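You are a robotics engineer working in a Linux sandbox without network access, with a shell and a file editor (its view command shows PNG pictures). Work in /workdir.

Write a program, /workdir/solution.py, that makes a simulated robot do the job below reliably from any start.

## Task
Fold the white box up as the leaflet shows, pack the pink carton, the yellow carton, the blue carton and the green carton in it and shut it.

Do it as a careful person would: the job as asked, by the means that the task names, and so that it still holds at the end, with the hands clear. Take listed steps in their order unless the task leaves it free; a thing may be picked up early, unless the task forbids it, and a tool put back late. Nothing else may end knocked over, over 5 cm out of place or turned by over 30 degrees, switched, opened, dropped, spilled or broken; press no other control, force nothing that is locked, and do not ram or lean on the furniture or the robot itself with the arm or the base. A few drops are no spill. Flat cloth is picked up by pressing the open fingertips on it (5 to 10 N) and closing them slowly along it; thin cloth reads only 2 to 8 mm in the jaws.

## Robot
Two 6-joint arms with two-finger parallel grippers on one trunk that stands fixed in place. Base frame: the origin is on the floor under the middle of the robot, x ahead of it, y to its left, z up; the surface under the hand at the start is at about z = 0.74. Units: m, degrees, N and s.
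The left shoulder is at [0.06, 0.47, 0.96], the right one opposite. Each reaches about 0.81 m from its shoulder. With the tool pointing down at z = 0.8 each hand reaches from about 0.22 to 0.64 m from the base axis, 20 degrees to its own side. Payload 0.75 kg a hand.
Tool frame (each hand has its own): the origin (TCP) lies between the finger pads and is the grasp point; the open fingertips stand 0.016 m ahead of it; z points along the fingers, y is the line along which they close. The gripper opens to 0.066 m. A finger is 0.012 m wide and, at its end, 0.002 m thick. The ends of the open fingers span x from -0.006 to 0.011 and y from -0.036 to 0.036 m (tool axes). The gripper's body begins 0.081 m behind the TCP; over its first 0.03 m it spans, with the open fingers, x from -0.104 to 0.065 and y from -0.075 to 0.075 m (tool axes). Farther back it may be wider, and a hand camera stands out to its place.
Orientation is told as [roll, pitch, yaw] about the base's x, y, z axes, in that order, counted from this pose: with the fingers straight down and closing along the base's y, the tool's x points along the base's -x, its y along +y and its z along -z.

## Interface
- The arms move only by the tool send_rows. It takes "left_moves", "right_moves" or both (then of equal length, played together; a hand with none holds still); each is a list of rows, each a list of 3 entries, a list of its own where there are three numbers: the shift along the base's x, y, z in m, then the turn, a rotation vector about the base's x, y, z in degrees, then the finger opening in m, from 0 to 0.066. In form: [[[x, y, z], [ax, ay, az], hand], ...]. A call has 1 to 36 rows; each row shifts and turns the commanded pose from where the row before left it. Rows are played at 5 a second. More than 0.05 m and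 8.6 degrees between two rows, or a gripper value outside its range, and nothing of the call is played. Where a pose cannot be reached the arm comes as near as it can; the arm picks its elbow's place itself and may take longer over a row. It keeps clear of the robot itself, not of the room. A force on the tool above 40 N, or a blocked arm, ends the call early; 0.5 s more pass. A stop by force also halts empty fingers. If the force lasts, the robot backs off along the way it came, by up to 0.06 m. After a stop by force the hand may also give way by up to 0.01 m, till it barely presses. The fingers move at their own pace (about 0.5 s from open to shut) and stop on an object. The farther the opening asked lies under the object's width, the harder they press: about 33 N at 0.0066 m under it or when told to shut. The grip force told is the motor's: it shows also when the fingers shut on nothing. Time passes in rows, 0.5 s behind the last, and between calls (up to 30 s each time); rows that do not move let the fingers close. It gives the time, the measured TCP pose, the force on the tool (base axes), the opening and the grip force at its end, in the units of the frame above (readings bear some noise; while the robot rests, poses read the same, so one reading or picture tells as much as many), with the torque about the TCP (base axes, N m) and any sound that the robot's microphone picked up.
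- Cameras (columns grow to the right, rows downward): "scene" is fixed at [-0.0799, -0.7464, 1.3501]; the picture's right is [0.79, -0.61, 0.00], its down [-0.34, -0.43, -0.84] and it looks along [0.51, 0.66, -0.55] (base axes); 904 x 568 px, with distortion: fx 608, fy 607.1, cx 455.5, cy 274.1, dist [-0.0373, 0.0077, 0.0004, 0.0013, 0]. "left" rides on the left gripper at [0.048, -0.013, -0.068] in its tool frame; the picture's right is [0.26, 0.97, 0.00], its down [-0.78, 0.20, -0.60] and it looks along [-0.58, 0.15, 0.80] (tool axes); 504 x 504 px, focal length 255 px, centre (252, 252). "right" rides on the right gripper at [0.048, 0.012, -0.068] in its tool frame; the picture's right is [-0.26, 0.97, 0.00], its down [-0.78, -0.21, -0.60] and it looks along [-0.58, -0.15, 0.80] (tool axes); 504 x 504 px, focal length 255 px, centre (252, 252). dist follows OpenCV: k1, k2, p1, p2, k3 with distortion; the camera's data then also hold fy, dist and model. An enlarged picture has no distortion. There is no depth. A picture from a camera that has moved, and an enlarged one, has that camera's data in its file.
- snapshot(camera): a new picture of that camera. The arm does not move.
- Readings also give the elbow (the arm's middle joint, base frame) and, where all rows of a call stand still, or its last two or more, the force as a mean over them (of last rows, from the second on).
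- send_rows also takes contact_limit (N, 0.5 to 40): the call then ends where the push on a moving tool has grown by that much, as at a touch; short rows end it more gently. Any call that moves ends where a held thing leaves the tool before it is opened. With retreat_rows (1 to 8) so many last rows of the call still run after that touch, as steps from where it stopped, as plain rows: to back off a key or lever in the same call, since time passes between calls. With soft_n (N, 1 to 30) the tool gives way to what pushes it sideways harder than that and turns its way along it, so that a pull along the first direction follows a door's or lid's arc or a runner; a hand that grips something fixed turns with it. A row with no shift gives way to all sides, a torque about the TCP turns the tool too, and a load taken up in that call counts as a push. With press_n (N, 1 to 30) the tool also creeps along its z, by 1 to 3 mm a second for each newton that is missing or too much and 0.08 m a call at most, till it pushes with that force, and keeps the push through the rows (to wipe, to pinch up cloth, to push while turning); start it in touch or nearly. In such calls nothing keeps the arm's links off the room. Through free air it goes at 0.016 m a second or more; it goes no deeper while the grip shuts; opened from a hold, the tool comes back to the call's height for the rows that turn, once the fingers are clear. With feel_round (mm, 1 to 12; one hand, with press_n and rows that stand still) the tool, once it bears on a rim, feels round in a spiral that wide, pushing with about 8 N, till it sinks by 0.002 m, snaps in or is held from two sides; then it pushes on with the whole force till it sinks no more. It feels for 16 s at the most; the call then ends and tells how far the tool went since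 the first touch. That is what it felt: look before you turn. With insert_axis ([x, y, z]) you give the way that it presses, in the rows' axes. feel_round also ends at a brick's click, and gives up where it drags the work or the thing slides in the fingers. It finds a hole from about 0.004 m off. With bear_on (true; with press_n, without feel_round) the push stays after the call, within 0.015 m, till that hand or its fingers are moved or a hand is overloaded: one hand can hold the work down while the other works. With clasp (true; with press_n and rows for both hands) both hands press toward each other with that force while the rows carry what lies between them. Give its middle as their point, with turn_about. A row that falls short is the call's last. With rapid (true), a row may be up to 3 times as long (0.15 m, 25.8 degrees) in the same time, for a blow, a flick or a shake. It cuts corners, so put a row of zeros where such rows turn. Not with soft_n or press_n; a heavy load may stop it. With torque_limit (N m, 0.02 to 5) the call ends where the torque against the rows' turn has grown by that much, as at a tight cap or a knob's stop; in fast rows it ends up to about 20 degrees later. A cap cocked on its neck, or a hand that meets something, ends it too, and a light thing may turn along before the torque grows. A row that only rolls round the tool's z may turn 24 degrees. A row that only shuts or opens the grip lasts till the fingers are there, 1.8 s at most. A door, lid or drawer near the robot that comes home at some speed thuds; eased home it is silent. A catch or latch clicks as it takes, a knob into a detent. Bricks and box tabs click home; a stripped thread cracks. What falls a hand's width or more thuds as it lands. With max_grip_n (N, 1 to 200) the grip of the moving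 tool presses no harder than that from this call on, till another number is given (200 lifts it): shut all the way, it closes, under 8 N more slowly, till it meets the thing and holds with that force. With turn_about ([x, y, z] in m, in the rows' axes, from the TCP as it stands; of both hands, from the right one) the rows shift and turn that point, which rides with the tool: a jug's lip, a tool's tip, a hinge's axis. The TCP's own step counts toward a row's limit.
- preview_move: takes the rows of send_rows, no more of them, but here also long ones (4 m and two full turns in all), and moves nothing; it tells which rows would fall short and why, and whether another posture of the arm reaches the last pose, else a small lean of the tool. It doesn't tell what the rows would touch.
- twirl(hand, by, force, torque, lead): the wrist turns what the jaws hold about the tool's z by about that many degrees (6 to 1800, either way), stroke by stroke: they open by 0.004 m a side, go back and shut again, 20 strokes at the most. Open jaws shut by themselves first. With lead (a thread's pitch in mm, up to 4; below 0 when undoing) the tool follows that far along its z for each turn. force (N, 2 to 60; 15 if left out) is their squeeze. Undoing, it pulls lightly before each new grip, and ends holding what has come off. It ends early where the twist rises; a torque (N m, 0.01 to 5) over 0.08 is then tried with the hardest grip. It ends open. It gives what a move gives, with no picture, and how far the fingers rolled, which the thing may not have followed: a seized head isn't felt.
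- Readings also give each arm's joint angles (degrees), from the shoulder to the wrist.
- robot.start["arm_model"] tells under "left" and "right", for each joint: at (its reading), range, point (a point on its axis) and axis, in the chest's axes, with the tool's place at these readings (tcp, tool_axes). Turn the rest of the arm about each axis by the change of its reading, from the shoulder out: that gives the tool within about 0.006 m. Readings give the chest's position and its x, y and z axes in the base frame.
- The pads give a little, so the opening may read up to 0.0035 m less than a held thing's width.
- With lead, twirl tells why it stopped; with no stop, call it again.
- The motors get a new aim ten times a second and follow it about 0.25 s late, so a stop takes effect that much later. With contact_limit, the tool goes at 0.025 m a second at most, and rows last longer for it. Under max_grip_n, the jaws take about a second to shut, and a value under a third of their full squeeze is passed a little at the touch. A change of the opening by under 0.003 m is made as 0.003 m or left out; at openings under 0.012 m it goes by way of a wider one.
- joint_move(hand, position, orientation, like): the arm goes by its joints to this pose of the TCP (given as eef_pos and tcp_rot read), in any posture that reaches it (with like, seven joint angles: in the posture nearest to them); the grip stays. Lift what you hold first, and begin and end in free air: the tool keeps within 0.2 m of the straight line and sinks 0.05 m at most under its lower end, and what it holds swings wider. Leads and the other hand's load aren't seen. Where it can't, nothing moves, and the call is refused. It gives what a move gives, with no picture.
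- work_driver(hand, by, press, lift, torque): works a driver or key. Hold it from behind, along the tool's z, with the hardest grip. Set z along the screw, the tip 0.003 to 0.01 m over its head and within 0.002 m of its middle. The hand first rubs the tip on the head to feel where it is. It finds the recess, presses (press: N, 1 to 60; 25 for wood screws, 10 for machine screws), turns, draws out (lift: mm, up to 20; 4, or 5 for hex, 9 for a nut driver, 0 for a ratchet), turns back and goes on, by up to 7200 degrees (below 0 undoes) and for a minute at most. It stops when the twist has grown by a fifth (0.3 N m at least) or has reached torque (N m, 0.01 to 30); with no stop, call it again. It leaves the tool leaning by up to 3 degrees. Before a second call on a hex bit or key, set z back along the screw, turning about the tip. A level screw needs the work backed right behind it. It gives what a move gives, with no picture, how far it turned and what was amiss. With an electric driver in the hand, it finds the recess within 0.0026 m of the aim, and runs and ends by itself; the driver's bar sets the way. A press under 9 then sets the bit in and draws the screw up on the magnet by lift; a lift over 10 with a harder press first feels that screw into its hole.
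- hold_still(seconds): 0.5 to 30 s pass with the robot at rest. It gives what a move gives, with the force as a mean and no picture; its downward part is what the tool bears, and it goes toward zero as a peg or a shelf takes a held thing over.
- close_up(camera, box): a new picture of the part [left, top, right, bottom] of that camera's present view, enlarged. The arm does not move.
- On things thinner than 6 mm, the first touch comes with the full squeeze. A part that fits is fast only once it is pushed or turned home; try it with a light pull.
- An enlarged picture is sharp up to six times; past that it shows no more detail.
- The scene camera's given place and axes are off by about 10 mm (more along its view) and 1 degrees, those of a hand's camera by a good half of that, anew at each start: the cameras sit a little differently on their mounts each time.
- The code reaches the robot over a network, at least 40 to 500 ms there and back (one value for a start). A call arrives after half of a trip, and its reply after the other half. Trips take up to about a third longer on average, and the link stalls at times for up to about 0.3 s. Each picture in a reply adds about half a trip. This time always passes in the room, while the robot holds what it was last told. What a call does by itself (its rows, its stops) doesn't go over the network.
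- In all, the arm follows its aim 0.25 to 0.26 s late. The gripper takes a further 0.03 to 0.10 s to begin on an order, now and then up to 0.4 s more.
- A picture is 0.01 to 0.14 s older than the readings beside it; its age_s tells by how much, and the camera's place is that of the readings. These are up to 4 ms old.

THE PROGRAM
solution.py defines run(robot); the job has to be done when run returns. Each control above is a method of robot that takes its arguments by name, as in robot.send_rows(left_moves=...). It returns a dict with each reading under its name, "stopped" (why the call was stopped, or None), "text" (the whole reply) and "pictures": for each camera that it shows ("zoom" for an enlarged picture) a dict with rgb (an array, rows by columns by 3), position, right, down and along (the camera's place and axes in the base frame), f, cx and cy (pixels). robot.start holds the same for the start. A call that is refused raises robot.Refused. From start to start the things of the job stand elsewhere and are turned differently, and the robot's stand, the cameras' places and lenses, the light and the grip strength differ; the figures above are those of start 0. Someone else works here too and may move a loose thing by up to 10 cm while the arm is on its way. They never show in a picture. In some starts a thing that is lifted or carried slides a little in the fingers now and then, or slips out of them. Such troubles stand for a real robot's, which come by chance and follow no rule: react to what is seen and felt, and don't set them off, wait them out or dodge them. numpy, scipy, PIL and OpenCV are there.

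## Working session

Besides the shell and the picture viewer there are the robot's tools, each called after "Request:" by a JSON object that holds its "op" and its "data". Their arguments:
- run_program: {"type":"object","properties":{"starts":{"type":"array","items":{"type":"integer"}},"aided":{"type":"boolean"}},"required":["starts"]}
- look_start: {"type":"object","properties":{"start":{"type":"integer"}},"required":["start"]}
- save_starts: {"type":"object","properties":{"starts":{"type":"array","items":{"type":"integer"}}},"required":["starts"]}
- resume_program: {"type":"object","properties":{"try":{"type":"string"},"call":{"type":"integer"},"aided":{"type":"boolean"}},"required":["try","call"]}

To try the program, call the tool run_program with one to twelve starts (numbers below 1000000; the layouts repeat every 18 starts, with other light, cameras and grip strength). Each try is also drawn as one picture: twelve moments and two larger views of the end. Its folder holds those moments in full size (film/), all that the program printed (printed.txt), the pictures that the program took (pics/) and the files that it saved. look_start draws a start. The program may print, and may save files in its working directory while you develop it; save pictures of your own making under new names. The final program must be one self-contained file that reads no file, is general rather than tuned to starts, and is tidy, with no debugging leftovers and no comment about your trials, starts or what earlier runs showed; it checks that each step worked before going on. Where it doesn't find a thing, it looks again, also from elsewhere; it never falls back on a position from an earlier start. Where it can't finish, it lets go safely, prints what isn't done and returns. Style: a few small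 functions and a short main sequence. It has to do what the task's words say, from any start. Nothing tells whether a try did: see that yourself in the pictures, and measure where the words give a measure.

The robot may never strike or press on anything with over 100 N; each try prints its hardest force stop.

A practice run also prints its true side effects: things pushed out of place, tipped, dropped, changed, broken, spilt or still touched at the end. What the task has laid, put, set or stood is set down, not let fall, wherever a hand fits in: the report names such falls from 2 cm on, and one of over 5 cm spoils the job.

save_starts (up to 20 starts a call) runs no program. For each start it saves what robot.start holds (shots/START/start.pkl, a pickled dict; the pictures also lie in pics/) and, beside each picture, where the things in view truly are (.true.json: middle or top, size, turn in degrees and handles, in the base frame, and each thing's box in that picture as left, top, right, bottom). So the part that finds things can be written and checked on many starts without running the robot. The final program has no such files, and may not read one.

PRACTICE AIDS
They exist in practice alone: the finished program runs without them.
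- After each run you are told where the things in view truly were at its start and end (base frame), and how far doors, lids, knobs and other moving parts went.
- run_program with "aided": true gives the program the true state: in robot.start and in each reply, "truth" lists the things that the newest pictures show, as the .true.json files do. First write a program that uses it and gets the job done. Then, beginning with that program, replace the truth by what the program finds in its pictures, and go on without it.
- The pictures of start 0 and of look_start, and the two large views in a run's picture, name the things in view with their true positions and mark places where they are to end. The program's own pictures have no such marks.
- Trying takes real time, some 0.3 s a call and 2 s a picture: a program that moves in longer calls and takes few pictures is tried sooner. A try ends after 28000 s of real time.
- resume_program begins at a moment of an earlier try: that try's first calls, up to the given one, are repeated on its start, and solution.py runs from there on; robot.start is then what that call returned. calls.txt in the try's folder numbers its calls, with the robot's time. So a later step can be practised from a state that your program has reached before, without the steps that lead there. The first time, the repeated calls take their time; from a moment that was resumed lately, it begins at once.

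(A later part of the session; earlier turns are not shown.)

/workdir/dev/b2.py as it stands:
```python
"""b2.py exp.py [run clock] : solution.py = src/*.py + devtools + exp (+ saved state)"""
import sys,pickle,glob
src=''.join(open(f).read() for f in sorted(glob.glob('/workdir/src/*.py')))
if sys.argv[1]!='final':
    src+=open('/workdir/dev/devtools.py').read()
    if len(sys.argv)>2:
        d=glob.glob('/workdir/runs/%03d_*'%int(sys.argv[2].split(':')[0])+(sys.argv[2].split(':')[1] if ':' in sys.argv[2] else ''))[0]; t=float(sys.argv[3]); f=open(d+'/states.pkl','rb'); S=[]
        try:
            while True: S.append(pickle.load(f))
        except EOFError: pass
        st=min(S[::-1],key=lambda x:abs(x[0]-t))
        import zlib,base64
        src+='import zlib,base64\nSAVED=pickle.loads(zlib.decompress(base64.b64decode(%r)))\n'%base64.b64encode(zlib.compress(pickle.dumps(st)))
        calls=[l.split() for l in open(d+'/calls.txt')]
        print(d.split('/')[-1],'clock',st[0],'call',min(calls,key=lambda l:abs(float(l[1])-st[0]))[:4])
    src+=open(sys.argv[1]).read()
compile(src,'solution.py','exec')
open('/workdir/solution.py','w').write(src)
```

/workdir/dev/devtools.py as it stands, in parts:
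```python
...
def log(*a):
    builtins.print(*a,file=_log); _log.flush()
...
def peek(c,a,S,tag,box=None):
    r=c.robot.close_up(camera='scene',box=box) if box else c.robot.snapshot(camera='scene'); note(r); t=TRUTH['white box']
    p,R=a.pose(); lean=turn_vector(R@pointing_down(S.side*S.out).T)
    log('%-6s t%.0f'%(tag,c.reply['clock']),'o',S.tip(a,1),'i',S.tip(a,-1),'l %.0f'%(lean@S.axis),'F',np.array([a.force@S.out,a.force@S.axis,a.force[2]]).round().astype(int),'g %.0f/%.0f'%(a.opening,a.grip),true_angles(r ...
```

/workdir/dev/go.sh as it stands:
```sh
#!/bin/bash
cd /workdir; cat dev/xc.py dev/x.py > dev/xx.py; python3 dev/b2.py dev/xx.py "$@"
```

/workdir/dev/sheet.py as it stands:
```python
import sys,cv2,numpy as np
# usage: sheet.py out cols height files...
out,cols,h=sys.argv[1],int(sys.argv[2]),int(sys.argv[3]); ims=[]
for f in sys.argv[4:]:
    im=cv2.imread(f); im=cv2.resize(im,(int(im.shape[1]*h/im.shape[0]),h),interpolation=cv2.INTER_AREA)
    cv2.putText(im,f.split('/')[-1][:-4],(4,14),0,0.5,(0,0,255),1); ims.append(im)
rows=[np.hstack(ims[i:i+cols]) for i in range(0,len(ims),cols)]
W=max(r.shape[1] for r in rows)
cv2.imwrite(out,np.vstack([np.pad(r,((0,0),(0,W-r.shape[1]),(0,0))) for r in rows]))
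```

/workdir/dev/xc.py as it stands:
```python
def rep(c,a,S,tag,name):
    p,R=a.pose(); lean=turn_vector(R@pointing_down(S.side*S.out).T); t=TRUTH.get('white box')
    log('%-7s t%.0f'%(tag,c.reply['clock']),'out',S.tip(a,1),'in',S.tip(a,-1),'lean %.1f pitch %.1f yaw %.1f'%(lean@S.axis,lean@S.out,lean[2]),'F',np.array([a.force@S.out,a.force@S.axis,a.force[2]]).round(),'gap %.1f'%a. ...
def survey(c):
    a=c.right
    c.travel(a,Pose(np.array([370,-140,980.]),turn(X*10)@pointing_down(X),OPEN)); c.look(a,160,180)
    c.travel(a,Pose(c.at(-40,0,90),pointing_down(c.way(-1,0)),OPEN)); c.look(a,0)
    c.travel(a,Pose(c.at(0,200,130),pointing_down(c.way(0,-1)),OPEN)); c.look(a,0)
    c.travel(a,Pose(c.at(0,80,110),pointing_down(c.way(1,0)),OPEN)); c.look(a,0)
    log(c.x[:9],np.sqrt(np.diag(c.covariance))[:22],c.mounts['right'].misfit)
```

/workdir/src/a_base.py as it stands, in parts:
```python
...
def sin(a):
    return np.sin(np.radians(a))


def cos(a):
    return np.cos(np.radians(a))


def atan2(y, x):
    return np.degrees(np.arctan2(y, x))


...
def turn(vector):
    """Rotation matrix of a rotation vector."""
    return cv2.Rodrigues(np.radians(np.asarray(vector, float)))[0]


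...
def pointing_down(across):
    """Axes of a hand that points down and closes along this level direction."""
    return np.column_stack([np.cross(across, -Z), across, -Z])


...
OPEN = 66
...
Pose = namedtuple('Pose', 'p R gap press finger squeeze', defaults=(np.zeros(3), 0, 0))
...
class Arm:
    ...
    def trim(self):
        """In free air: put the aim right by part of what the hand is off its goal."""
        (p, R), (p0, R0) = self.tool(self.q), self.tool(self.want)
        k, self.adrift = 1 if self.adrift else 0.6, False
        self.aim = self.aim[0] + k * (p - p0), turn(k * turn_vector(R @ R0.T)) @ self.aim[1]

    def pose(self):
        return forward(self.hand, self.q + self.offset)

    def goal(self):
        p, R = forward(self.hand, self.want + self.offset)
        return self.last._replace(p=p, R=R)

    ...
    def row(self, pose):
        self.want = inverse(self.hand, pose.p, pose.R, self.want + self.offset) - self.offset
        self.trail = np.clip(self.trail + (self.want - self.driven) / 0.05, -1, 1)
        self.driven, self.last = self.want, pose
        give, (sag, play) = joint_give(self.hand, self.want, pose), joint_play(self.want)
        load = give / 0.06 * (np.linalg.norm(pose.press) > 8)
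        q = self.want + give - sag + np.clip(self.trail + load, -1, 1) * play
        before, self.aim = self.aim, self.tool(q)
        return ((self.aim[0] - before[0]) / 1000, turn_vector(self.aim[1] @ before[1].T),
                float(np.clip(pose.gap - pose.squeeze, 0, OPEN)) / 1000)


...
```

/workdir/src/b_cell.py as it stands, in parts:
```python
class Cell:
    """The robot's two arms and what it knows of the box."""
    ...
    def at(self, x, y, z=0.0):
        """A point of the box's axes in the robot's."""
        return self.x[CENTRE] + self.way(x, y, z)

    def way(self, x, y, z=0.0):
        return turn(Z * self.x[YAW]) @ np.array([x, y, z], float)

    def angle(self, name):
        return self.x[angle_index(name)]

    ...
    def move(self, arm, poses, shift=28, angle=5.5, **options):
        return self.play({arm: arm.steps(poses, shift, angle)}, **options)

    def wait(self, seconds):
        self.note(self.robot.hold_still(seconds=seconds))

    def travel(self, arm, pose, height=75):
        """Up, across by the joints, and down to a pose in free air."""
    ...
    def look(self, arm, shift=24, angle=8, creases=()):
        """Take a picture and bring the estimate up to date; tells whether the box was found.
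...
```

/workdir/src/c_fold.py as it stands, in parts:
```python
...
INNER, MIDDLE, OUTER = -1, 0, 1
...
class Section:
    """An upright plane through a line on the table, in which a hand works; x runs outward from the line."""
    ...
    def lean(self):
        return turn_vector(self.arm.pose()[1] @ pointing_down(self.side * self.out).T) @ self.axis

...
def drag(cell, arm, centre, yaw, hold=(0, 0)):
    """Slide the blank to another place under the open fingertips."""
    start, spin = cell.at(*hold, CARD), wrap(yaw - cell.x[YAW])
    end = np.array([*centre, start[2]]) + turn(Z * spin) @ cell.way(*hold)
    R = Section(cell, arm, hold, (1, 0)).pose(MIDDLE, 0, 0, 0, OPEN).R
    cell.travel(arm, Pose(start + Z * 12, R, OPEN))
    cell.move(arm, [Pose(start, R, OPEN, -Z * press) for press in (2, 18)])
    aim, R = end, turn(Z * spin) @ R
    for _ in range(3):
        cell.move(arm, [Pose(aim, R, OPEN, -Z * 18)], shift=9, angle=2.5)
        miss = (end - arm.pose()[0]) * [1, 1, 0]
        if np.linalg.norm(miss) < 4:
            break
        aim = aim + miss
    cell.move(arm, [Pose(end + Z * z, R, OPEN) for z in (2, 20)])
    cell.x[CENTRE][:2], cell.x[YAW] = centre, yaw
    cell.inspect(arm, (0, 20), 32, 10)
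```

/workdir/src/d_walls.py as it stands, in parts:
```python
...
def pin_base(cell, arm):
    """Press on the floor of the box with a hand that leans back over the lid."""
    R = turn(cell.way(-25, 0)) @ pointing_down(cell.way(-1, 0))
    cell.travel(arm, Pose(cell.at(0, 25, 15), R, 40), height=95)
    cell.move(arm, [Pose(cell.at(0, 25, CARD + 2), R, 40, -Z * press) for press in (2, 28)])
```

```bash
cd /workdir; ls runs/050_start15 | head -80 | tr '\n' ' '; ls runs/050_start15/film; tail -3 runs/050_start15/calls.txt; cat shots/15/*.true.json 2>/dev/null | head -0; ls shots/15 shots/15/pics; ls pics | head -50 | tr '\n' ' '
```

```text
calls.txt film film.png log.txt look01.jpg look01.pkl look02.jpg look02.pkl look03.jpg look03.pkl look04.jpg look04.pkl look05.jpg look05.pkl look06.jpg look06.pkl look07.jpg look07.pkl look08.jpg look08.pkl look09.jpg look09.pkl look10.jpg look10.pkl look11.jpg look11.pkl look12.jpg look12.pkl look13.jpg look13.pkl look14.jpg look14.pkl look15.jpg look15.pkl look16.jpg look16.pkl look17.jpg look17.pkl look18.jpg look18.pkl look19.jpg look19.pkl look20.jpg look20.pkl look21.jpg look21.pkl look22.jpg look22.pkl look23.jpg look23.pkl look24.jpg look24.pkl look25.jpg look25.pkl look26.jpg look26.pkl look27.jpg look27.pkl look28.jpg look28.pkl look29.jpg look29.pkl look30.jpg look30.pkl look31.jpg look31.pkl look32.jpg look32.pkl look33.jpg look33.pkl look34.jpg look34.pkl look35.jpg look35.pkl look36.jpg look36.pkl look37.jpg look37.pkl look38.jpg look38.pkl 00_17s.png
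01_40s.png
02_64s.png
03_101s.png
04_126s.png
05_155s.png
06_196s.png
07_244s.png
08_304s.png
09_402s.png
10_465s.png
11_552s.png
320 549.7 s send_rows
321 551.8 s send_rows
322 551.9 s snapshot
shots/15:
pics
start.pkl

shots/15/pics:
000_left.json
000_left.png
000_left.true.json
000_right.json
000_right.png
000_right.true.json
000_scene.json
000_scene.png
000_scene.true.json
m_left.png m_right.png o.png rp s.png sheet0.png sheet1.png sheet2.png t06.png t07.png t08.png 
```

View /workdir/start0/pics/000_scene.png

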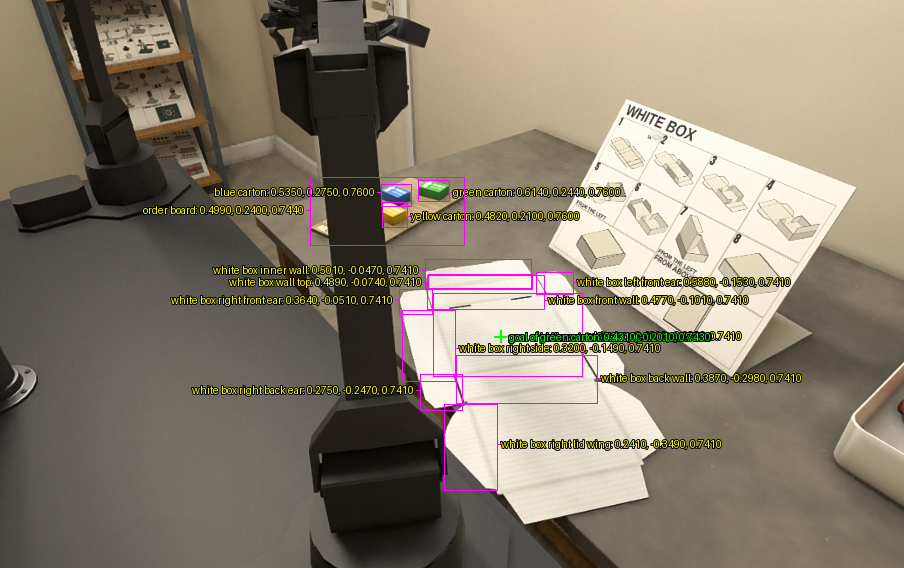

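```bash
cd /workdir; python3 dev/sheet.py pics/s.png 2 480 runs/050_start15/film/11_552s.png $(ls runs/050_start15/look*.jpg | tail -1); python3 dev/lg.py 050 'press|sw' | tail -22
```

```text
look26 r t331 ok 146/147 [348 -180 738 182] e [-0.2 2.1] 0 
REACH right 2 of 34 d585 [43.9 57.1 41.5 5. 87. -229.6]
left front ear t352 err [3.7 -1.5 1.2] [-0.1 -0.3 -0.6] F [-1.2 -2.5 0.7] g 2.3/12 lfe=145 ls=83 [0.36, -0.193, 0.743] -174.0
look27 r t363 ok 119/126 [358 -186 739 187] e [-0.5 3.3] 1 lfe=83/82
right front ear t381 err [0.4 -0. -0.1] [-0.1 0. 0.4] F [1.1 2.5 -0.7] g 2.3/12 rfe=143 [0.351, -0.201, 0.742] -180.0
look28 r t392 ok 204/219 [349 -198 738 180] e [-1.5 2.3] 1 rfe=82/81 rs=80/80
left back ear t411 err [0.8 1.4 2.2] [0.6 -0.2 0.4] F [-2.6 -1.8 -0.1] g 2.3/12 bw=-1 lbe=125 [0.374, -0.177, 0.744] 166.0
look29 r t421 FAIL 19/111 [332 -183 738 176] e [-41.2 -5.9] 11 lbe=26/69
look30 r t424 ok 183/185 [372 -175 738 165] e [-1.2 3.] 1 lbe=68/69
right back ear t441 err [0.4 1.6 -0.] [0.4 -0.1 -0.4] F [-0.8 -1. 0.7] g 2.3/12 ls=82 rbe=128 rs=82 [0.359, -0.155, 0.742] 177.0
look31 r t452 FAIL 29/120 [390 -162 738 169] e [28.7 -9.3] -8 rbe=19/72
look32 r t454 ok 227/248 [360 -151 738 177] e [-1.9 1.2] 0 rbe=72/72
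look33 r t468 ok 182/207 [313 -141 738 180] e [-2. 1.2] 1 
look34 r t473 ok 38/47 [313 -141 738 180] e [-1.3 1.3] 1 
look35 r t493 ok 170/190 [312 -140 738 181] e [-2.4 1.1] 1 iw=23/19
look36 r t495 ok 41/52 [312 -140 738 180] e [-2.3 1.2] 1 
look37 r t517 ok 171/191 [313 -139 738 181] e [-2. 1.6] 1 iw=39/36
look38 r t520 ok 39/50 [313 -139 738 180] e [-1.8 1.8] 1 
look39 r t539 ok 160/188 [312 -143 738 180] e [-1.9 1.9] 1 iw=62/61
STOP t546 stopped in row 2 (right hand): the force on the tool passed its limit at 40 N (the readings are from after the stop); the commanded pose is now the measured one []
look40 r t552 ok 156/168 [306 -128 738 180] e [-2.5 2.1] 0 
```

View /workdir/pics/s.png

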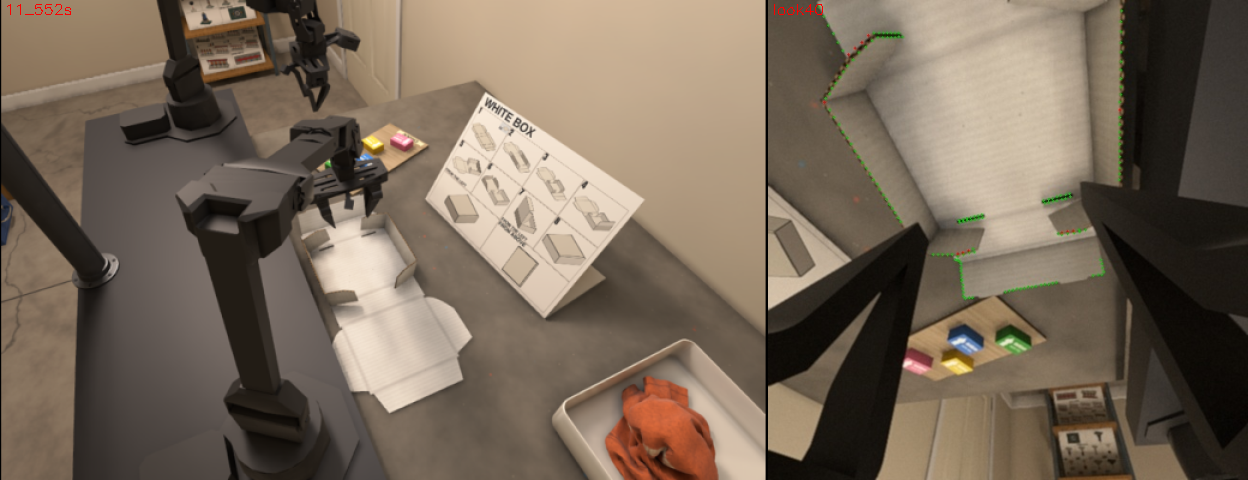

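```bash
cd /workdir; sed -i 's/np.linalg.norm(pose.press) > 8)/np.linalg.norm(pose.press) > 15)/' src/a_base.py
sed -i 's/for press in (2, 18)\])/for press in (2, 14)])/; s/Pose(aim, R, OPEN, -Z \* 18)/Pose(aim, R, OPEN, -Z * 14)/' src/c_fold.py
cat >> dev/xc.py <<'E'
def between(S,o,i,press=0,squeeze=0):
    d=np.array(o)-i
    return S.pose(INNER,*i,atan2(-d[1],d[0]),np.linalg.norm(d),press,0,squeeze)
def on_front(f,h): return np.array([h*cos(f)+1.5*sin(f),h*sin(f)+1.5-1.5*cos(f)])
def chain(f,w,i,reach,off=1.5):
    ways=np.array([[cos(a),sin(a)] for a in (f,f+w,f+w+i,f+w+i-90)])
    return np.array([0,1.5])+np.array([53.5,6.5,reach,off])@ways
def cal_left(c):
    l=c.left
    for i,(p,w,tilt) in enumerate((((0,-230,170),(1,0),0),((0,-170,90),(0,1),0),((-30,-200,110),(-1,0),25),((20,-190,110),(1,0),25))):
        c.travel(l,Pose(c.at(*p),turn(c.way(1,0)*tilt)@pointing_down(c.way(*w)),OPEN)); c.look(l,30 if i==0 else 0)
E
cat > dev/x.py <<'E'
def run(robot):
    c=Cell(robot); a=c.right; l=c.left; B=[250,150,700,430]
    drag(c,a,(285,-100),180,(0,20))
    c.travel(a,Pose(np.array([330,-380,900.]),pointing_down(X),OPEN))
    cal_left(c)
    pin_base(c,a)
    S=Section(c,l,(0,-81.5),(0,-1)); i0=c.angle('inner wall')
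    c.travel(l,S.pose(MIDDLE,110,125,0,OPEN),height=85)
    c.travel(l,S.pose(MIDDLE,90,105,0,OPEN),height=85)
    c.travel(l,S.pose(MIDDLE,75,85,10,OPEN),height=85); c.look(l,12,3)
    S=Section(c,l,(0,-81.5),(0,-1),S.side)
    def held(f,gap,reach=38): return S.pose(MIDDLE,*chain(f,5,min(i0,85-f),reach,0),max(85-f-i0,0),gap)
    c.move(l,[held(0,40,70),held(0,40)],shift=15); c.move(l,[held(0,0)],max_grip_n=12)
    c.move(l,[held(f,0) for f in (12,24,38,52)],shift=7); peek(c,l,S,'lift',B)
    c.move(l,[held(f,0) for f in (40,28)],shift=7)
    def under(f): return S.pose(OUTER,*on_front(f,44),33+f/7,OPEN,pull=3)
    c.move(l,[held(28,OPEN)]*2+[S.pose(OUTER,72,25,20,OPEN),S.pose(OUTER,62,14,33,OPEN)],shift=15,max_grip_n=200); peek(c,l,S,'open',B)
    c.move(l,[under(f) for f in (20,35,50,65,87)],shift=7); peek(c,l,S,'f87',B)
    for w,i,reach,h in ((5,62,42,44),(8,85,40,44),(10,105,38,42),(12,125,36,36),(25,135,35,31),(50,125,34,26)):
        c.move(l,[between(S,on_front(87,h),chain(87,w,i,reach),3 if 80<i<130 else 0)],shift=5,angle=3); peek(c,l,S,'r%d'%(w+i),B)
    c.move(l,[S.pose(MIDDLE,-3,26,0,10),S.pose(MIDDLE,-3,26,0,0)]); peek(c,l,S,'sq',B)
    c.move(l,[S.pose(MIDDLE,-3,26,0,0,10)]*3); peek(c,l,S,'dn',B)
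    c.wait(1)
    c.move(l,[S.pose(MIDDLE,-8,26,0,30),S.pose(MIDDLE,-8,26,0,30)]); peek(c,l,S,'open',B)
E
dev/go.sh 50 552
```

```text
050_start15 clock 551.8 call ['321', '551.8', 's', 'send_rows']
```

Request:
{"op": "resume_program", "data": {"try": "050_start15", "call": 322, "aided": true}}

```text
start 15: the program ran to its end; ended at 648 s after 53 calls; force stops 1, the hardest at 40 N; side effects: toy box is still touched; toy box front is still touched; toy box inner is still touched; picture: runs/051_start15/film.png
truly, at the start (base frame, m): white box middle [0.394, -0.181, 0.741], turned -177.0 degrees; pink carton middle [0.581, 0.222, 0.76], turned 115.0 degrees; white box inside top [0.394, -0.183, 0.743], turned -177.0 degrees; yellow carton middle [0.499, 0.244, 0.76], turned 105.0 degrees; blue carton middle [0.454, 0.173, 0.76], turned 108.0 degrees; green carton middle [0.372, 0.195, 0.76], turned 118.0 degrees; order board middle [0.486, 0.212, 0.744], turned 111.0 degrees; white box inner wall middle [0.385, -0.014, 0.741], turned to -0.0 degrees (shut 90.0, open 0.0); white box right front ear middle [0.266, -0.08, 0.741], turned to -0.0 degrees (shut 90.0, open 0.0); white box wall top middle [0.387, -0.043, 0.741], turned to -0.0 degrees (shut 90.0, open 0.0); white box front wall middle [0.388, -0.073, 0.741], turned to -0.0 degrees (shut 90.0, open 0.0); white box right side middle [0.271, -0.187, 0.741], turned to 0.0 degrees (shut 90.0, open 0.0); white box right back ear middle [0.277, -0.294, 0.741], turned to 0.0 degrees (shut 90.0, open 0.0); white box left front ear middle [0.511, -0.067, 0.741], turned to -0.0 degrees (shut 90.0, open 0.0); white box back wall middle [0.399, -0.289, 0.741], turned to -0.0 degrees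 (shut 90.0, open 0.0); white box left side middle [0.517, -0.175, 0.741], turned to 0.0 degrees (shut 90.0, open 0.0)
truly, at the end (base frame, m): white box middle [0.294, -0.105, 0.741], turned -180.0 degrees; pink carton middle [0.581, 0.222, 0.76], turned 115.0 degrees; white box inside top [0.294, -0.107, 0.743], turned -180.0 degrees; yellow carton middle [0.499, 0.244, 0.76], turned 105.0 degrees; blue carton middle [0.454, 0.173, 0.76], turned 108.0 degrees; green carton middle [0.372, 0.195, 0.76], turned 118.0 degrees; white box wall top middle [0.294, -0.025, 0.798], turned to 10.3 degrees (shut 90.0, open 0.0); white box inner wall middle [0.294, -0.045, 0.784], turned to 119.9 degrees (shut 90.0, open 0.0); white box front wall middle [0.294, -0.024, 0.768], turned to 90.0 degrees (shut 90.0, open 0.0); white box right front ear middle [0.224, -0.028, 0.771], turned to 89.8 degrees (shut 90.0, open 0.0); white box back wall middle [0.295, -0.214, 0.742], turned to 0.0 degrees (shut 90.0, open 0.0); white box left front ear middle [0.364, -0.027, 0.771], turned to 89.8 degrees (shut 90.0, open 0.0); white box left back ear middle [0.367, -0.194, 0.771], turned to 68.6 degrees (shut 90.0, open 0.0); white box right back ear middle [0.223, -0.193, 0.771], turned to 71.7 degrees (shut 90.0, open 0.0); white box left side middle [0.393, -0.105, 0.768], turned to 84.1 degrees (shut 90.0, open 0.0); white box right side middle [0.195, -0.106, 0.768], turned to 84.1 degrees (shut 90.0, open 0.0)
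truly, parts that move: white box inner wall turns from 90 (shut) to 0 (open) degrees: -0 at the start, -0 to 120.7 on the way, 119.9 at the end; white box right front ear turns from 90 (shut) to 0 (open) degrees: -0 at the start, -11 to 142.8 on the way, 89.8 at the end; white box wall top turns from 90 (shut) to 0 (open) degrees: -0 at the start, -0 to 10.3 on the way, 10.3 at the end; white box front wall turns from 90 (shut) to 0 (open) degrees: -0 at the start, -0.1 to 90.7 on the way, 90 at the end; white box right side turns from 90 (shut) to 0 (open) degrees: 0 at the start, 0 to 139.9 on the way, 84.1 at the end; white box right back ear turns from 90 (shut) to 0 (open) degrees: 0 at the start, -10.9 to 128.3 on the way, 71.7 at the end; white box left front ear turns from 90 (shut) to 0 (open) degrees: -0 at the start, -9.2 to 144.7 on the way, 89.8 at the end; white box back wall turns from 90 (shut) to 0 (open) degrees: -0 at the start, -1.3 to 0.5 on the way, 0 at the end
```

```bash
cd /workdir; python3 dev/lg.py
```

```text
051_start15
look1 r t562 ok 185/210 [291 -104 738 180] e [-2.5 2.] 1 iw=63/60 lbe=69/69 lfe=83/82 ls=81/82 rbe=72/72 rfe=82/80 rs=79/80
look2 l t575 ok 30/32 [301 -102 738 178] e [7.4 3.6] -1 
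REACH left 17 of 48 d477 [-59. 30.8 87.5 -0. 61.6 -237.9]
look3 l t587 ok 52/73 [298 -101 738 177] e [4.9 4.1] -2 
look4 l t591 ok 192/239 [297 -103 738 179] e [3.7 2.5] -1 iw=60/60 lfe=80/82
REACH left 2 of 34 d374 [-52.4 14.6 115.2 -28.5 33.5 240.2]
look5 l t599 ok 91/128 [296 -102 738 179] e [2.8 3.6] -0 
look6 l t611 ok 42/56 [295 -100 738 179] e [1.3 4.5] -0 iw=63/60
lift t619 o [38.6 82.6] i [36.3 82.6] l -0 F [1 2 -6] g 2/12 fw=50 iw=40 [294 -105 742] -180.0
open t624 o [63.7 12.9] i [8.1 48.3] l 33 F [0 0 0] g 66/0 fw=22 iw=59 [294 -105 741] -180.0
f87 t627 o [5.7 42.8] i [-40.7 89.5] l 45 F [5 0 1] g 66/0 fw=86 lfe=89 ls=80 rfe=88 rs=79 [294 -105 741] -180.0
r67 t628 o [3.9 44.2] i [-34.5 80.1] l 43 F [3 1 2] g 53/1 fw=87 iw=64 wt=1 [294 -105 741] -180.0
r93 t630 o [5. 45.3] i [-38.1 63.5] l 23 F [4 1 1] g 47/0 fw=86 iw=85 wt=5 [294 -105 741] -180.0
r115 t632 o [1.3 49.1] i [-38.1 55.1] l 9 F [1 2 4] g 40/4 fw=89 iw=94 rfe=92 [294 -105 741] -180.0
r137 t634 o [-0.6 50.3] i [-32.6 51.] l 1 F [4 3 11] g 32/10 fw=91 iw=103 lfe=91 rfe=93 rs=81 wt=3 [294 -105 741] -180.0
r160 t636 o [-0.9 50.1] i [-26.4 46.6] l -8 F [6 4 16] g 26/22 iw=109 ls=82 rfe=91 wt=9 [294 -105 741] -180.0
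r175 t638 o [-0.7 50.2] i [-21.3 48.1] l -6 F [5 2 15] g 21/26 iw=112 rs=82 [294 -105 741] -180.0
sq t644 o [-0.7 50.3] i [-15.1 50.7] l 1 F [12 7 18] g 14/28 iw=119 ls=83 wt=5 [294 -105 741] -180.0
dn t645 o [-0.8 50.3] i [-14.8 50.7] l 2 F [10 5 23] g 14/28 lfe=90 rs=83 [294 -105 741] -180.0
open t648 o [0.2 36.1] i [-29.8 36.8] l 1 F [3 1 7] g 30/1 rfe=90 wt=10 [294 -105 741] -180.0
```

```bash
cd /workdir; ls runs/051_start15/pics | tr '\n' ' '; python3 dev/sheet.py pics/s.png 3 300 $(ls runs/051_start15/pics/*zoom*.png | tail -9)
```

```text
370_right.json 370_right.png 379_right.json 379_right.png 383_left.json 383_left.png 387_left.json 387_left.png 389_left.json 389_left.png 391_left.json 391_left.png 397_left.json 397_left.png 402_zoom.json 402_zoom.png 405_zoom.json 405_zoom.png 407_zoom.json 407_zoom.png 409_zoom.json 409_zoom.png 411_zoom.json 411_zoom.png 413_zoom.json 413_zoom.png 415_zoom.json 415_zoom.png 417_zoom.json 417_zoom.png 419_zoom.json 419_zoom.png 421_zoom.json 421_zoom.png 423_zoom.json 423_zoom.png 426_zoom.json 426_zoom.png 
```

View /workdir/pics/s.png

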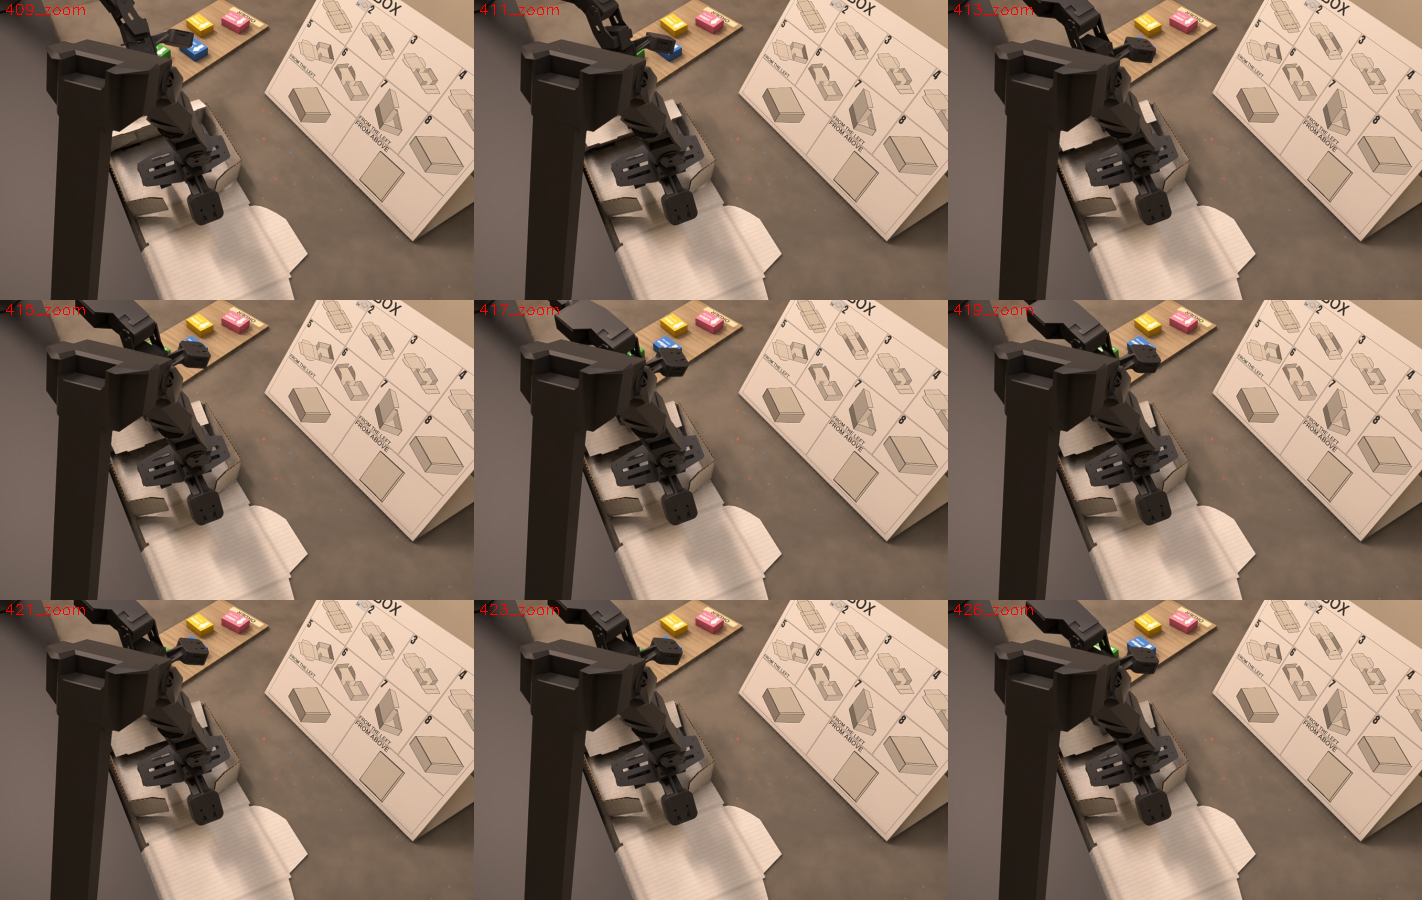

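```bash
cd /workdir
cat > dev/x.py <<'E'
def rolled(roll,reach):
    w=np.interp(roll,(60,125,180),(0,10,90)); return chain(89,w,roll-w,reach)
def run(robot):
    c=Cell(robot); a=c.right; l=c.left; B=[250,150,700,430]
    S=Section(c,l,(0,-81.5),(0,-1))
    log(S.side, S.lean())
    for roll in (66,85,102):
        c.move(l,[between(S,(3.5,44),rolled(roll,43),3 if roll>80 else 0)],shift=5,angle=3); peek(c,l,S,'r%d'%roll)
    rolls=np.arange(60,186.); tips=np.array([rolled(r,42) for r in rolls]); press=6; roll=0
    for k in range(16):
        tip=S.tip(l,INNER); before=roll
        roll=rolls[np.abs(np.arctan2(*(tips-(-3,58)).T)-np.arctan2(*(tip-(-3,58)))).argmin()]
        if roll<before+5: press=min(press+4,24)
        aim=rolled(min(roll+10,184),42)
        c.move(l,[between(S,(2.5,min(44,aim[1])),aim,press*sin(roll)+press*0.4*(roll>135))],shift=4,angle=3); peek(c,l,S,'%d/%d'%(roll,press))
    c.wait(1)
    p=l.pose()[0]
    c.move(l,[l.goal()._replace(press=np.zeros(3),gap=30)]*3); peek(c,l,S,'open',B)
E
dev/go.sh 51 627; grep -n "62[67]\.[0-9] s" runs/051_start15/calls.txt
```

```text
051_start15 clock 626.8 call ['355', '626.8', 's', 'send_rows']
355:355 626.8 s send_rows
356:356 626.9 s close_up
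```

Request:
{"op": "resume_program", "data": {"try": "051_start15", "call": 355, "aided": true}}

```text
start 15: the program ran to its end; ended at 661 s after 42 calls; force stops 0; side effects: toy box is still touched; toy box front is still touched; toy box inner is still touched; picture: runs/052_start15/film.png
truly, at the start (base frame, m): white box middle [0.394, -0.181, 0.741], turned -177.0 degrees; pink carton middle [0.581, 0.222, 0.76], turned 115.0 degrees; white box inside top [0.394, -0.183, 0.743], turned -177.0 degrees; yellow carton middle [0.499, 0.244, 0.76], turned 105.0 degrees; blue carton middle [0.454, 0.173, 0.76], turned 108.0 degrees; green carton middle [0.372, 0.195, 0.76], turned 118.0 degrees; order board middle [0.486, 0.212, 0.744], turned 111.0 degrees; white box inner wall middle [0.385, -0.014, 0.741], turned to -0.0 degrees (shut 90.0, open 0.0); white box right front ear middle [0.266, -0.08, 0.741], turned to -0.0 degrees (shut 90.0, open 0.0); white box wall top middle [0.387, -0.043, 0.741], turned to -0.0 degrees (shut 90.0, open 0.0); white box front wall middle [0.388, -0.073, 0.741], turned to -0.0 degrees (shut 90.0, open 0.0); white box right side middle [0.271, -0.187, 0.741], turned to 0.0 degrees (shut 90.0, open 0.0); white box right back ear middle [0.277, -0.294, 0.741], turned to 0.0 degrees (shut 90.0, open 0.0); white box left front ear middle [0.511, -0.067, 0.741], turned to -0.0 degrees (shut 90.0, open 0.0); white box back wall middle [0.399, -0.289, 0.741], turned to -0.0 degrees (shut 90.0, open 0.0); white box left side middle [0.517, -0.175, 0.741], turned to 0.0 degrees (shut 90.0, open 0.0)
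truly, at the end (base frame, m): white box middle [0.296, -0.099, 0.742], turned 179.0 degrees; pink carton middle [0.581, 0.222, 0.76], turned 115.0 degrees; white box inside top [0.296, -0.101, 0.743], turned 179.0 degrees; yellow carton middle [0.499, 0.244, 0.76], turned 105.0 degrees; blue carton middle [0.454, 0.173, 0.76], turned 108.0 degrees; green carton middle [0.372, 0.195, 0.76], turned 118.0 degrees; white box inner wall middle [0.296, -0.035, 0.779], turned to 108.0 degrees (shut 90.0, open 0.0); white box wall top middle [0.297, -0.018, 0.798], turned to 38.4 degrees (shut 90.0, open 0.0); white box front wall middle [0.297, -0.016, 0.768], turned to 88.3 degrees (shut 90.0, open 0.0); white box right front ear middle [0.228, -0.02, 0.77], turned to 89.4 degrees (shut 90.0, open 0.0); white box back wall middle [0.295, -0.207, 0.741], turned to 0.1 degrees (shut 90.0, open 0.0); white box left front ear middle [0.365, -0.021, 0.77], turned to 89.4 degrees (shut 90.0, open 0.0); white box left back ear middle [0.365, -0.189, 0.769], turned to 68.5 degrees (shut 90.0, open 0.0); white box right back ear middle [0.225, -0.186, 0.769], turned to 71.6 degrees (shut 90.0, open 0.0); white box left side middle [0.394, -0.1, 0.768], turned to 87.1 degrees (shut 90.0, open 0.0); white box right side middle [0.198, -0.098, 0.768], turned to 87.1 degrees (shut 90.0, open 0.0)
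truly, parts that move: white box inner wall turns from 90 (shut) to 0 (open) degrees: -0 at the start, -0 to 126.7 on the way, 108 at the end; white box right front ear turns from 90 (shut) to 0 (open) degrees: -0 at the start, -0 to 91.6 on the way, 89.4 at the end; white box wall top turns from 90 (shut) to 0 (open) degrees: -0 at the start, -0 to 53.6 on the way, 38.4 at the end; white box front wall turns from 90 (shut) to 0 (open) degrees: -0 at the start, -0 to 90.5 on the way, 88.3 at the end; white box right side turns from 90 (shut) to 0 (open) degrees: 0 at the start, 0 to 87.6 on the way, 87.1 at the end; white box right back ear turns from 90 (shut) to 0 (open) degrees: 0 at the start, 0 to 71.7 on the way, 71.6 at the end; white box left front ear turns from 90 (shut) to 0 (open) degrees: -0 at the start, -0 to 90.5 on the way, 89.4 at the end; white box back wall turns from 90 (shut) to 0 (open) degrees: -0 at the start, -0 to 0.1 on the way, 0.1 at the end
```

```bash
cd /workdir; python3 dev/lg.py
```

```text
052_start15
1 45.14157671801809
r66 t629 o [4. 43.7] i [-37.4 81.2] l 42 F [3 2 2] g 56/1 fw=87 iw=65 lbe=69 lfe=89 ls=80 rbe=72 rfe=89 rs=79 wt=1 [294 -105 741] -180.0
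r85 t631 o [5.6 43.5] i [-41.2 67.7] l 27 F [2 2 2] g 53/0 fw=86 iw=81 wt=4 [294 -105 741] -180.0
r102 t633 o [2.9 45.5] i [-43.4 56.4] l 13 F [3 2 3] g 48/2 fw=87 iw=92 wt=6 [294 -105 741] -180.0
100/6 t634 o [1.4 47.5] i [-42. 52.9] l 7 F [2 2 4] g 44/5 fw=89 iw=96 rfe=91 rs=80 [294 -105 741] -180.0
105/6 t636 o [0.9 48.4] i [-42. 50.5] l 3 F [3 1 5] g 43/2 iw=99 lfe=90 [294 -105 741] -180.0
108/10 t637 o [1.3 47.2] i [-39.3 47.7] l 1 F [2 1 6] g 41/2 iw=103 rs=81 [294 -105 741] -180.0
112/14 t638 o [1.9 42.6] i [-38.3 42.7] l 0 F [-3 -1 8] g 40/1 fw=90 iw=107 ls=81 rfe=90 wt=8 [294 -105 741] -180.0
119/14 t640 o [0.8 38.6] i [-37. 38.8] l 0 F [-2 0 10] g 38/2 iw=110 rs=82 wt=12 [294 -105 741] -180.0
125/14 t640 o [0.6 36.8] i [-36.1 37.] l 0 F [0 0 11] g 37/6 iw=112 ls=83 [294 -105 741] -180.0
127/18 t642 o [0. 34.7] i [-35.5 35.] l 0 F [-1 0 11] g 36/3 iw=114 wt=13 [294 -105 741] -180.0
STOP t644 stopped in row 1 (left hand): the held thing left the tool; the commanded pose is now the measured one []
130/22 t644 o [1.7 32.3] i [-33. 32.3] l -0 F [0 1 0] g 35/4 iw=119 ls=84 rs=84 [294 -104 741] -180.0
STOP t646 stopped in row 2 (left hand): the held thing left the tool; the commanded pose is now the measured one []
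136/22 t646 o [2.4 28.7] i [-28.8 28.9] l 0 F [-1 -1 4] g 31/1 wt=20 [294 -104 741] -180.0
143/22 t648 o [1.5 28.5] i [-27.4 28.7] l 0 F [0 0 9] g 29/7 iw=122 ls=85 rs=85 [294 -104 741] -180.0
STOP t650 stopped in row 1 (left hand): the held thing left the tool; the commanded pose is now the measured one []
145/24 t650 o [1.5 24.5] i [-24.6 24.7] l 0 F [-2 0 2] g 26/2 iw=125 wt=23 [294 -104 741] -180.0
152/24 t651 o [1.1 22.3] i [-21.5 22.6] l 1 F [-4 0 9] g 23/4 iw=127 ls=87 rs=87 wt=30 [294 -104 741] -180.0
158/24 t653 o [1.2 20.6] i [-18.6 20.7] l 0 F [-2 0 6] g 20/4 iw=124 wt=36 [294 -104 741] -180.0
163/24 t654 o [1. 19.6] i [-15.8 19.7] l 0 F [-1 -1 2] g 17/9 wt=42 [294 -104 741] -180.0
167/24 t656 o [0.7 18.6] i [-13. 18.7] l 0 F [-4 -1 -1] g 14/7 iw=123 wt=47 [295 -105 742] 180.0
171/24 t658 o [0.4 18.1] i [-10.5 18.2] l 0 F [-5 -2 0] g 11/10 wt=52 [295 -105 741] 180.0
open t661 o [7.9 23.3] i [-22.1 23.8] l 1 F [-3 -1 -1] g 30/2 fw=88 iw=108 wt=38 [296 -99 742] 179.0
```

```bash
cd /workdir; cat > dev/x.py <<'E'
def run(robot):
    c=Cell(robot); a=c.right; l=c.left; B=[250,150,700,430]
    S=Section(c,l,(0,-81.5),(0,-1))
    def here(z,gap,press,sq): 
        return S.pose(MIDDLE,S.tip(l,MIDDLE)[0],z,0,gap,press,0,sq)
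    c.move(l,[l.goal()._replace(gap=9,squeeze=9)]*3); peek(c,l,S,'sq')
    for k in range(4):
        c.move(l,[l.goal()._replace(p=l.goal().p-Z*4)]*2); peek(c,l,S,'dn'); log(c.reply['text'][:0])
    c.wait(1)
    c.move(l,[here(S.tip(l,MIDDLE)[1],9,0,9)]*2); peek(c,l,S,'relax')
    c.move(l,[l.goal()._replace(gap=30,squeeze=0)]*3); peek(c,l,S,'open',B)
    c.move(l,[S.pose(MIDDLE,-8,80,0,OPEN)]); l.trim(); peek(c,l,S,'up',B); c.look(l,0)
E
dev/go.sh 52 658
```

```text
052_start15 clock 657.5 call ['393', '657.5', 's', 'send_rows']
```

Request:
{"op": "resume_program", "data": {"try": "052_start15", "call": 393, "aided": true}}

```text
start 15: the program ran to its end; ended at 672 s after 19 calls; force stops 0; side effects: none; picture: runs/053_start15/film.png
truly, at the start (base frame, m): white box middle [0.394, -0.181, 0.741], turned -177.0 degrees; pink carton middle [0.581, 0.222, 0.76], turned 115.0 degrees; white box inside top [0.394, -0.183, 0.743], turned -177.0 degrees; yellow carton middle [0.499, 0.244, 0.76], turned 105.0 degrees; blue carton middle [0.454, 0.173, 0.76], turned 108.0 degrees; green carton middle [0.372, 0.195, 0.76], turned 118.0 degrees; order board middle [0.486, 0.212, 0.744], turned 111.0 degrees; white box inner wall middle [0.385, -0.014, 0.741], turned to -0.0 degrees (shut 90.0, open 0.0); white box right front ear middle [0.266, -0.08, 0.741], turned to -0.0 degrees (shut 90.0, open 0.0); white box wall top middle [0.387, -0.043, 0.741], turned to -0.0 degrees (shut 90.0, open 0.0); white box front wall middle [0.388, -0.073, 0.741], turned to -0.0 degrees (shut 90.0, open 0.0); white box right side middle [0.271, -0.187, 0.741], turned to 0.0 degrees (shut 90.0, open 0.0); white box right back ear middle [0.277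, -0.294, 0.741], turned to 0.0 degrees (shut 90.0, open 0.0); white box left front ear middle [0.511, -0.067, 0.741], turned to -0.0 degrees (shut 90.0, open 0.0); white box back wall middle [0.399, -0.289, 0.741], turned to -0.0 degrees (shut 90.0, open 0.0); white box left side middle [0.517, -0.175, 0.741], turned to 0.0 degrees (shut 90.0, open 0.0)
truly, at the end (base frame, m): white box middle [0.298, -0.11, 0.742], turned 180.0 degrees; pink carton middle [0.581, 0.222, 0.76], turned 115.0 degrees; white box inside top [0.298, -0.112, 0.743], turned 180.0 degrees; yellow carton middle [0.499, 0.244, 0.76], turned 105.0 degrees; blue carton middle [0.454, 0.173, 0.76], turned 108.0 degrees; green carton middle [0.372, 0.195, 0.76], turned 118.0 degrees; white box inner wall middle [0.298, -0.02, 0.799], turned to 74.2 degrees (shut 90.0, open 0.0); white box wall top middle [0.298, 0.004, 0.787], turned to 33.4 degrees (shut 90.0, open 0.0); white box back wall middle [0.298, -0.219, 0.742], turned to -0.0 degrees (shut 90.0, open 0.0); white box front wall middle [0.298, -0.012, 0.763], turned to 52.1 degrees (shut 90.0, open 0.0); white box right back ear middle [0.226, -0.198, 0.771], turned to 71.6 degrees (shut 90.0, open 0.0); white box left back ear middle [0.371, -0.199, 0.771], turned to 68.5 degrees (shut 90.0, open 0.0); white box right side middle [0.199, -0.11, 0.768], turned to 83.3 degrees (shut 90.0, open 0.0); white box left side middle [0.398, -0.111, 0.768], turned to 82.9 degrees (shut 90.0, open 0.0); white box right front ear middle [0.228, -0.028, 0.771], turned to 82.2 degrees (shut 90.0, open 0.0); white box left front ear middle [0.369, -0.028, 0.771], turned to 82.0 degrees (shut 90.0, open 0.0)
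truly, parts that move: white box inner wall turns from 90 (shut) to 0 (open) degrees: -0 at the start, -0 to 126.7 on the way, 74.2 at the end; white box right front ear turns from 90 (shut) to 0 (open) degrees: -0 at the start, -0 to 91.6 on the way, 82.2 at the end; white box wall top turns from 90 (shut) to 0 (open) degrees: -0 at the start, -0 to 59.7 on the way, 33.4 at the end; white box front wall turns from 90 (shut) to 0 (open) degrees: -0 at the start, -0 to 90.5 on the way, 52.1 at the end; white box right side turns from 90 (shut) to 0 (open) degrees: 0 at the start, 0 to 87.9 on the way, 83.3 at the end; white box right back ear turns from 90 (shut) to 0 (open) degrees: 0 at the start, 0 to 71.7 on the way, 71.6 at the end; white box left front ear turns from 90 (shut) to 0 (open) degrees: -0 at the start, -0 to 90.5 on the way, 82 at the end; white box back wall turns from 90 (shut) to 0 (open) degrees: -0 at the start, -0.1 to 3.2 on the way, -0 at the end
```

```bash
cd /workdir; python3 dev/lg.py
```

```text
053_start15
sq t660 o [0.2 18.] i [-8. 18.] l 0 F [-3 0 -2] g 8/28 fw=90 iw=122 lbe=68 lfe=90 ls=88 rbe=72 rfe=90 rs=88 wt=58 [295 -105 742] 180.0
dn t661 o [0. 17.8] i [-8.2 17.8] l 1 F [3 1 14] g 8/28 [295 -105 742] 180.0

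dn t662 o [-0.7 17.6] i [-8.9 17.7] l 1 F [3 2 16] g 8/28 iw=120 wt=59 [296 -106 742] 180.0

dn t664 o [-1.7 17.6] i [-9.9 17.7] l 1 F [7 4 19] g 8/28 [296 -107 742] 180.0

dn t665 o [-3. 17.4] i [-11.2 17.5] l 1 F [11 5 21] g 8/28 [297 -108 742] 180.0

relax t668 o [-4. 26.2] i [-12.6 26.3] l 0 F [4 2 -7] g 9/28 bw=3 [298 -108 746] 180.0
open t670 o [0.1 32.8] i [-28.4 33.4] l 1 F [0 0 -2] g 28/2 bw=1 fw=87 iw=102 wt=42 [299 -107 744] 180.0
up t671 o [18.8 91.6] i [-47.1 92.9] l 1 F [-1 0 -1] g 66/0 fw=52 iw=74 lfe=82 ls=83 rfe=82 rs=83 wt=33 [298 -110 742] 180.0
look1 l t671 FAIL 11/122 [295 -100 738 179] e [-2.7 9.6] -0 iw=63/74 lbe=69/68 lfe=82/82 ls=83/83 rbe=72/72 rfe=82/82 rs=81/83
```

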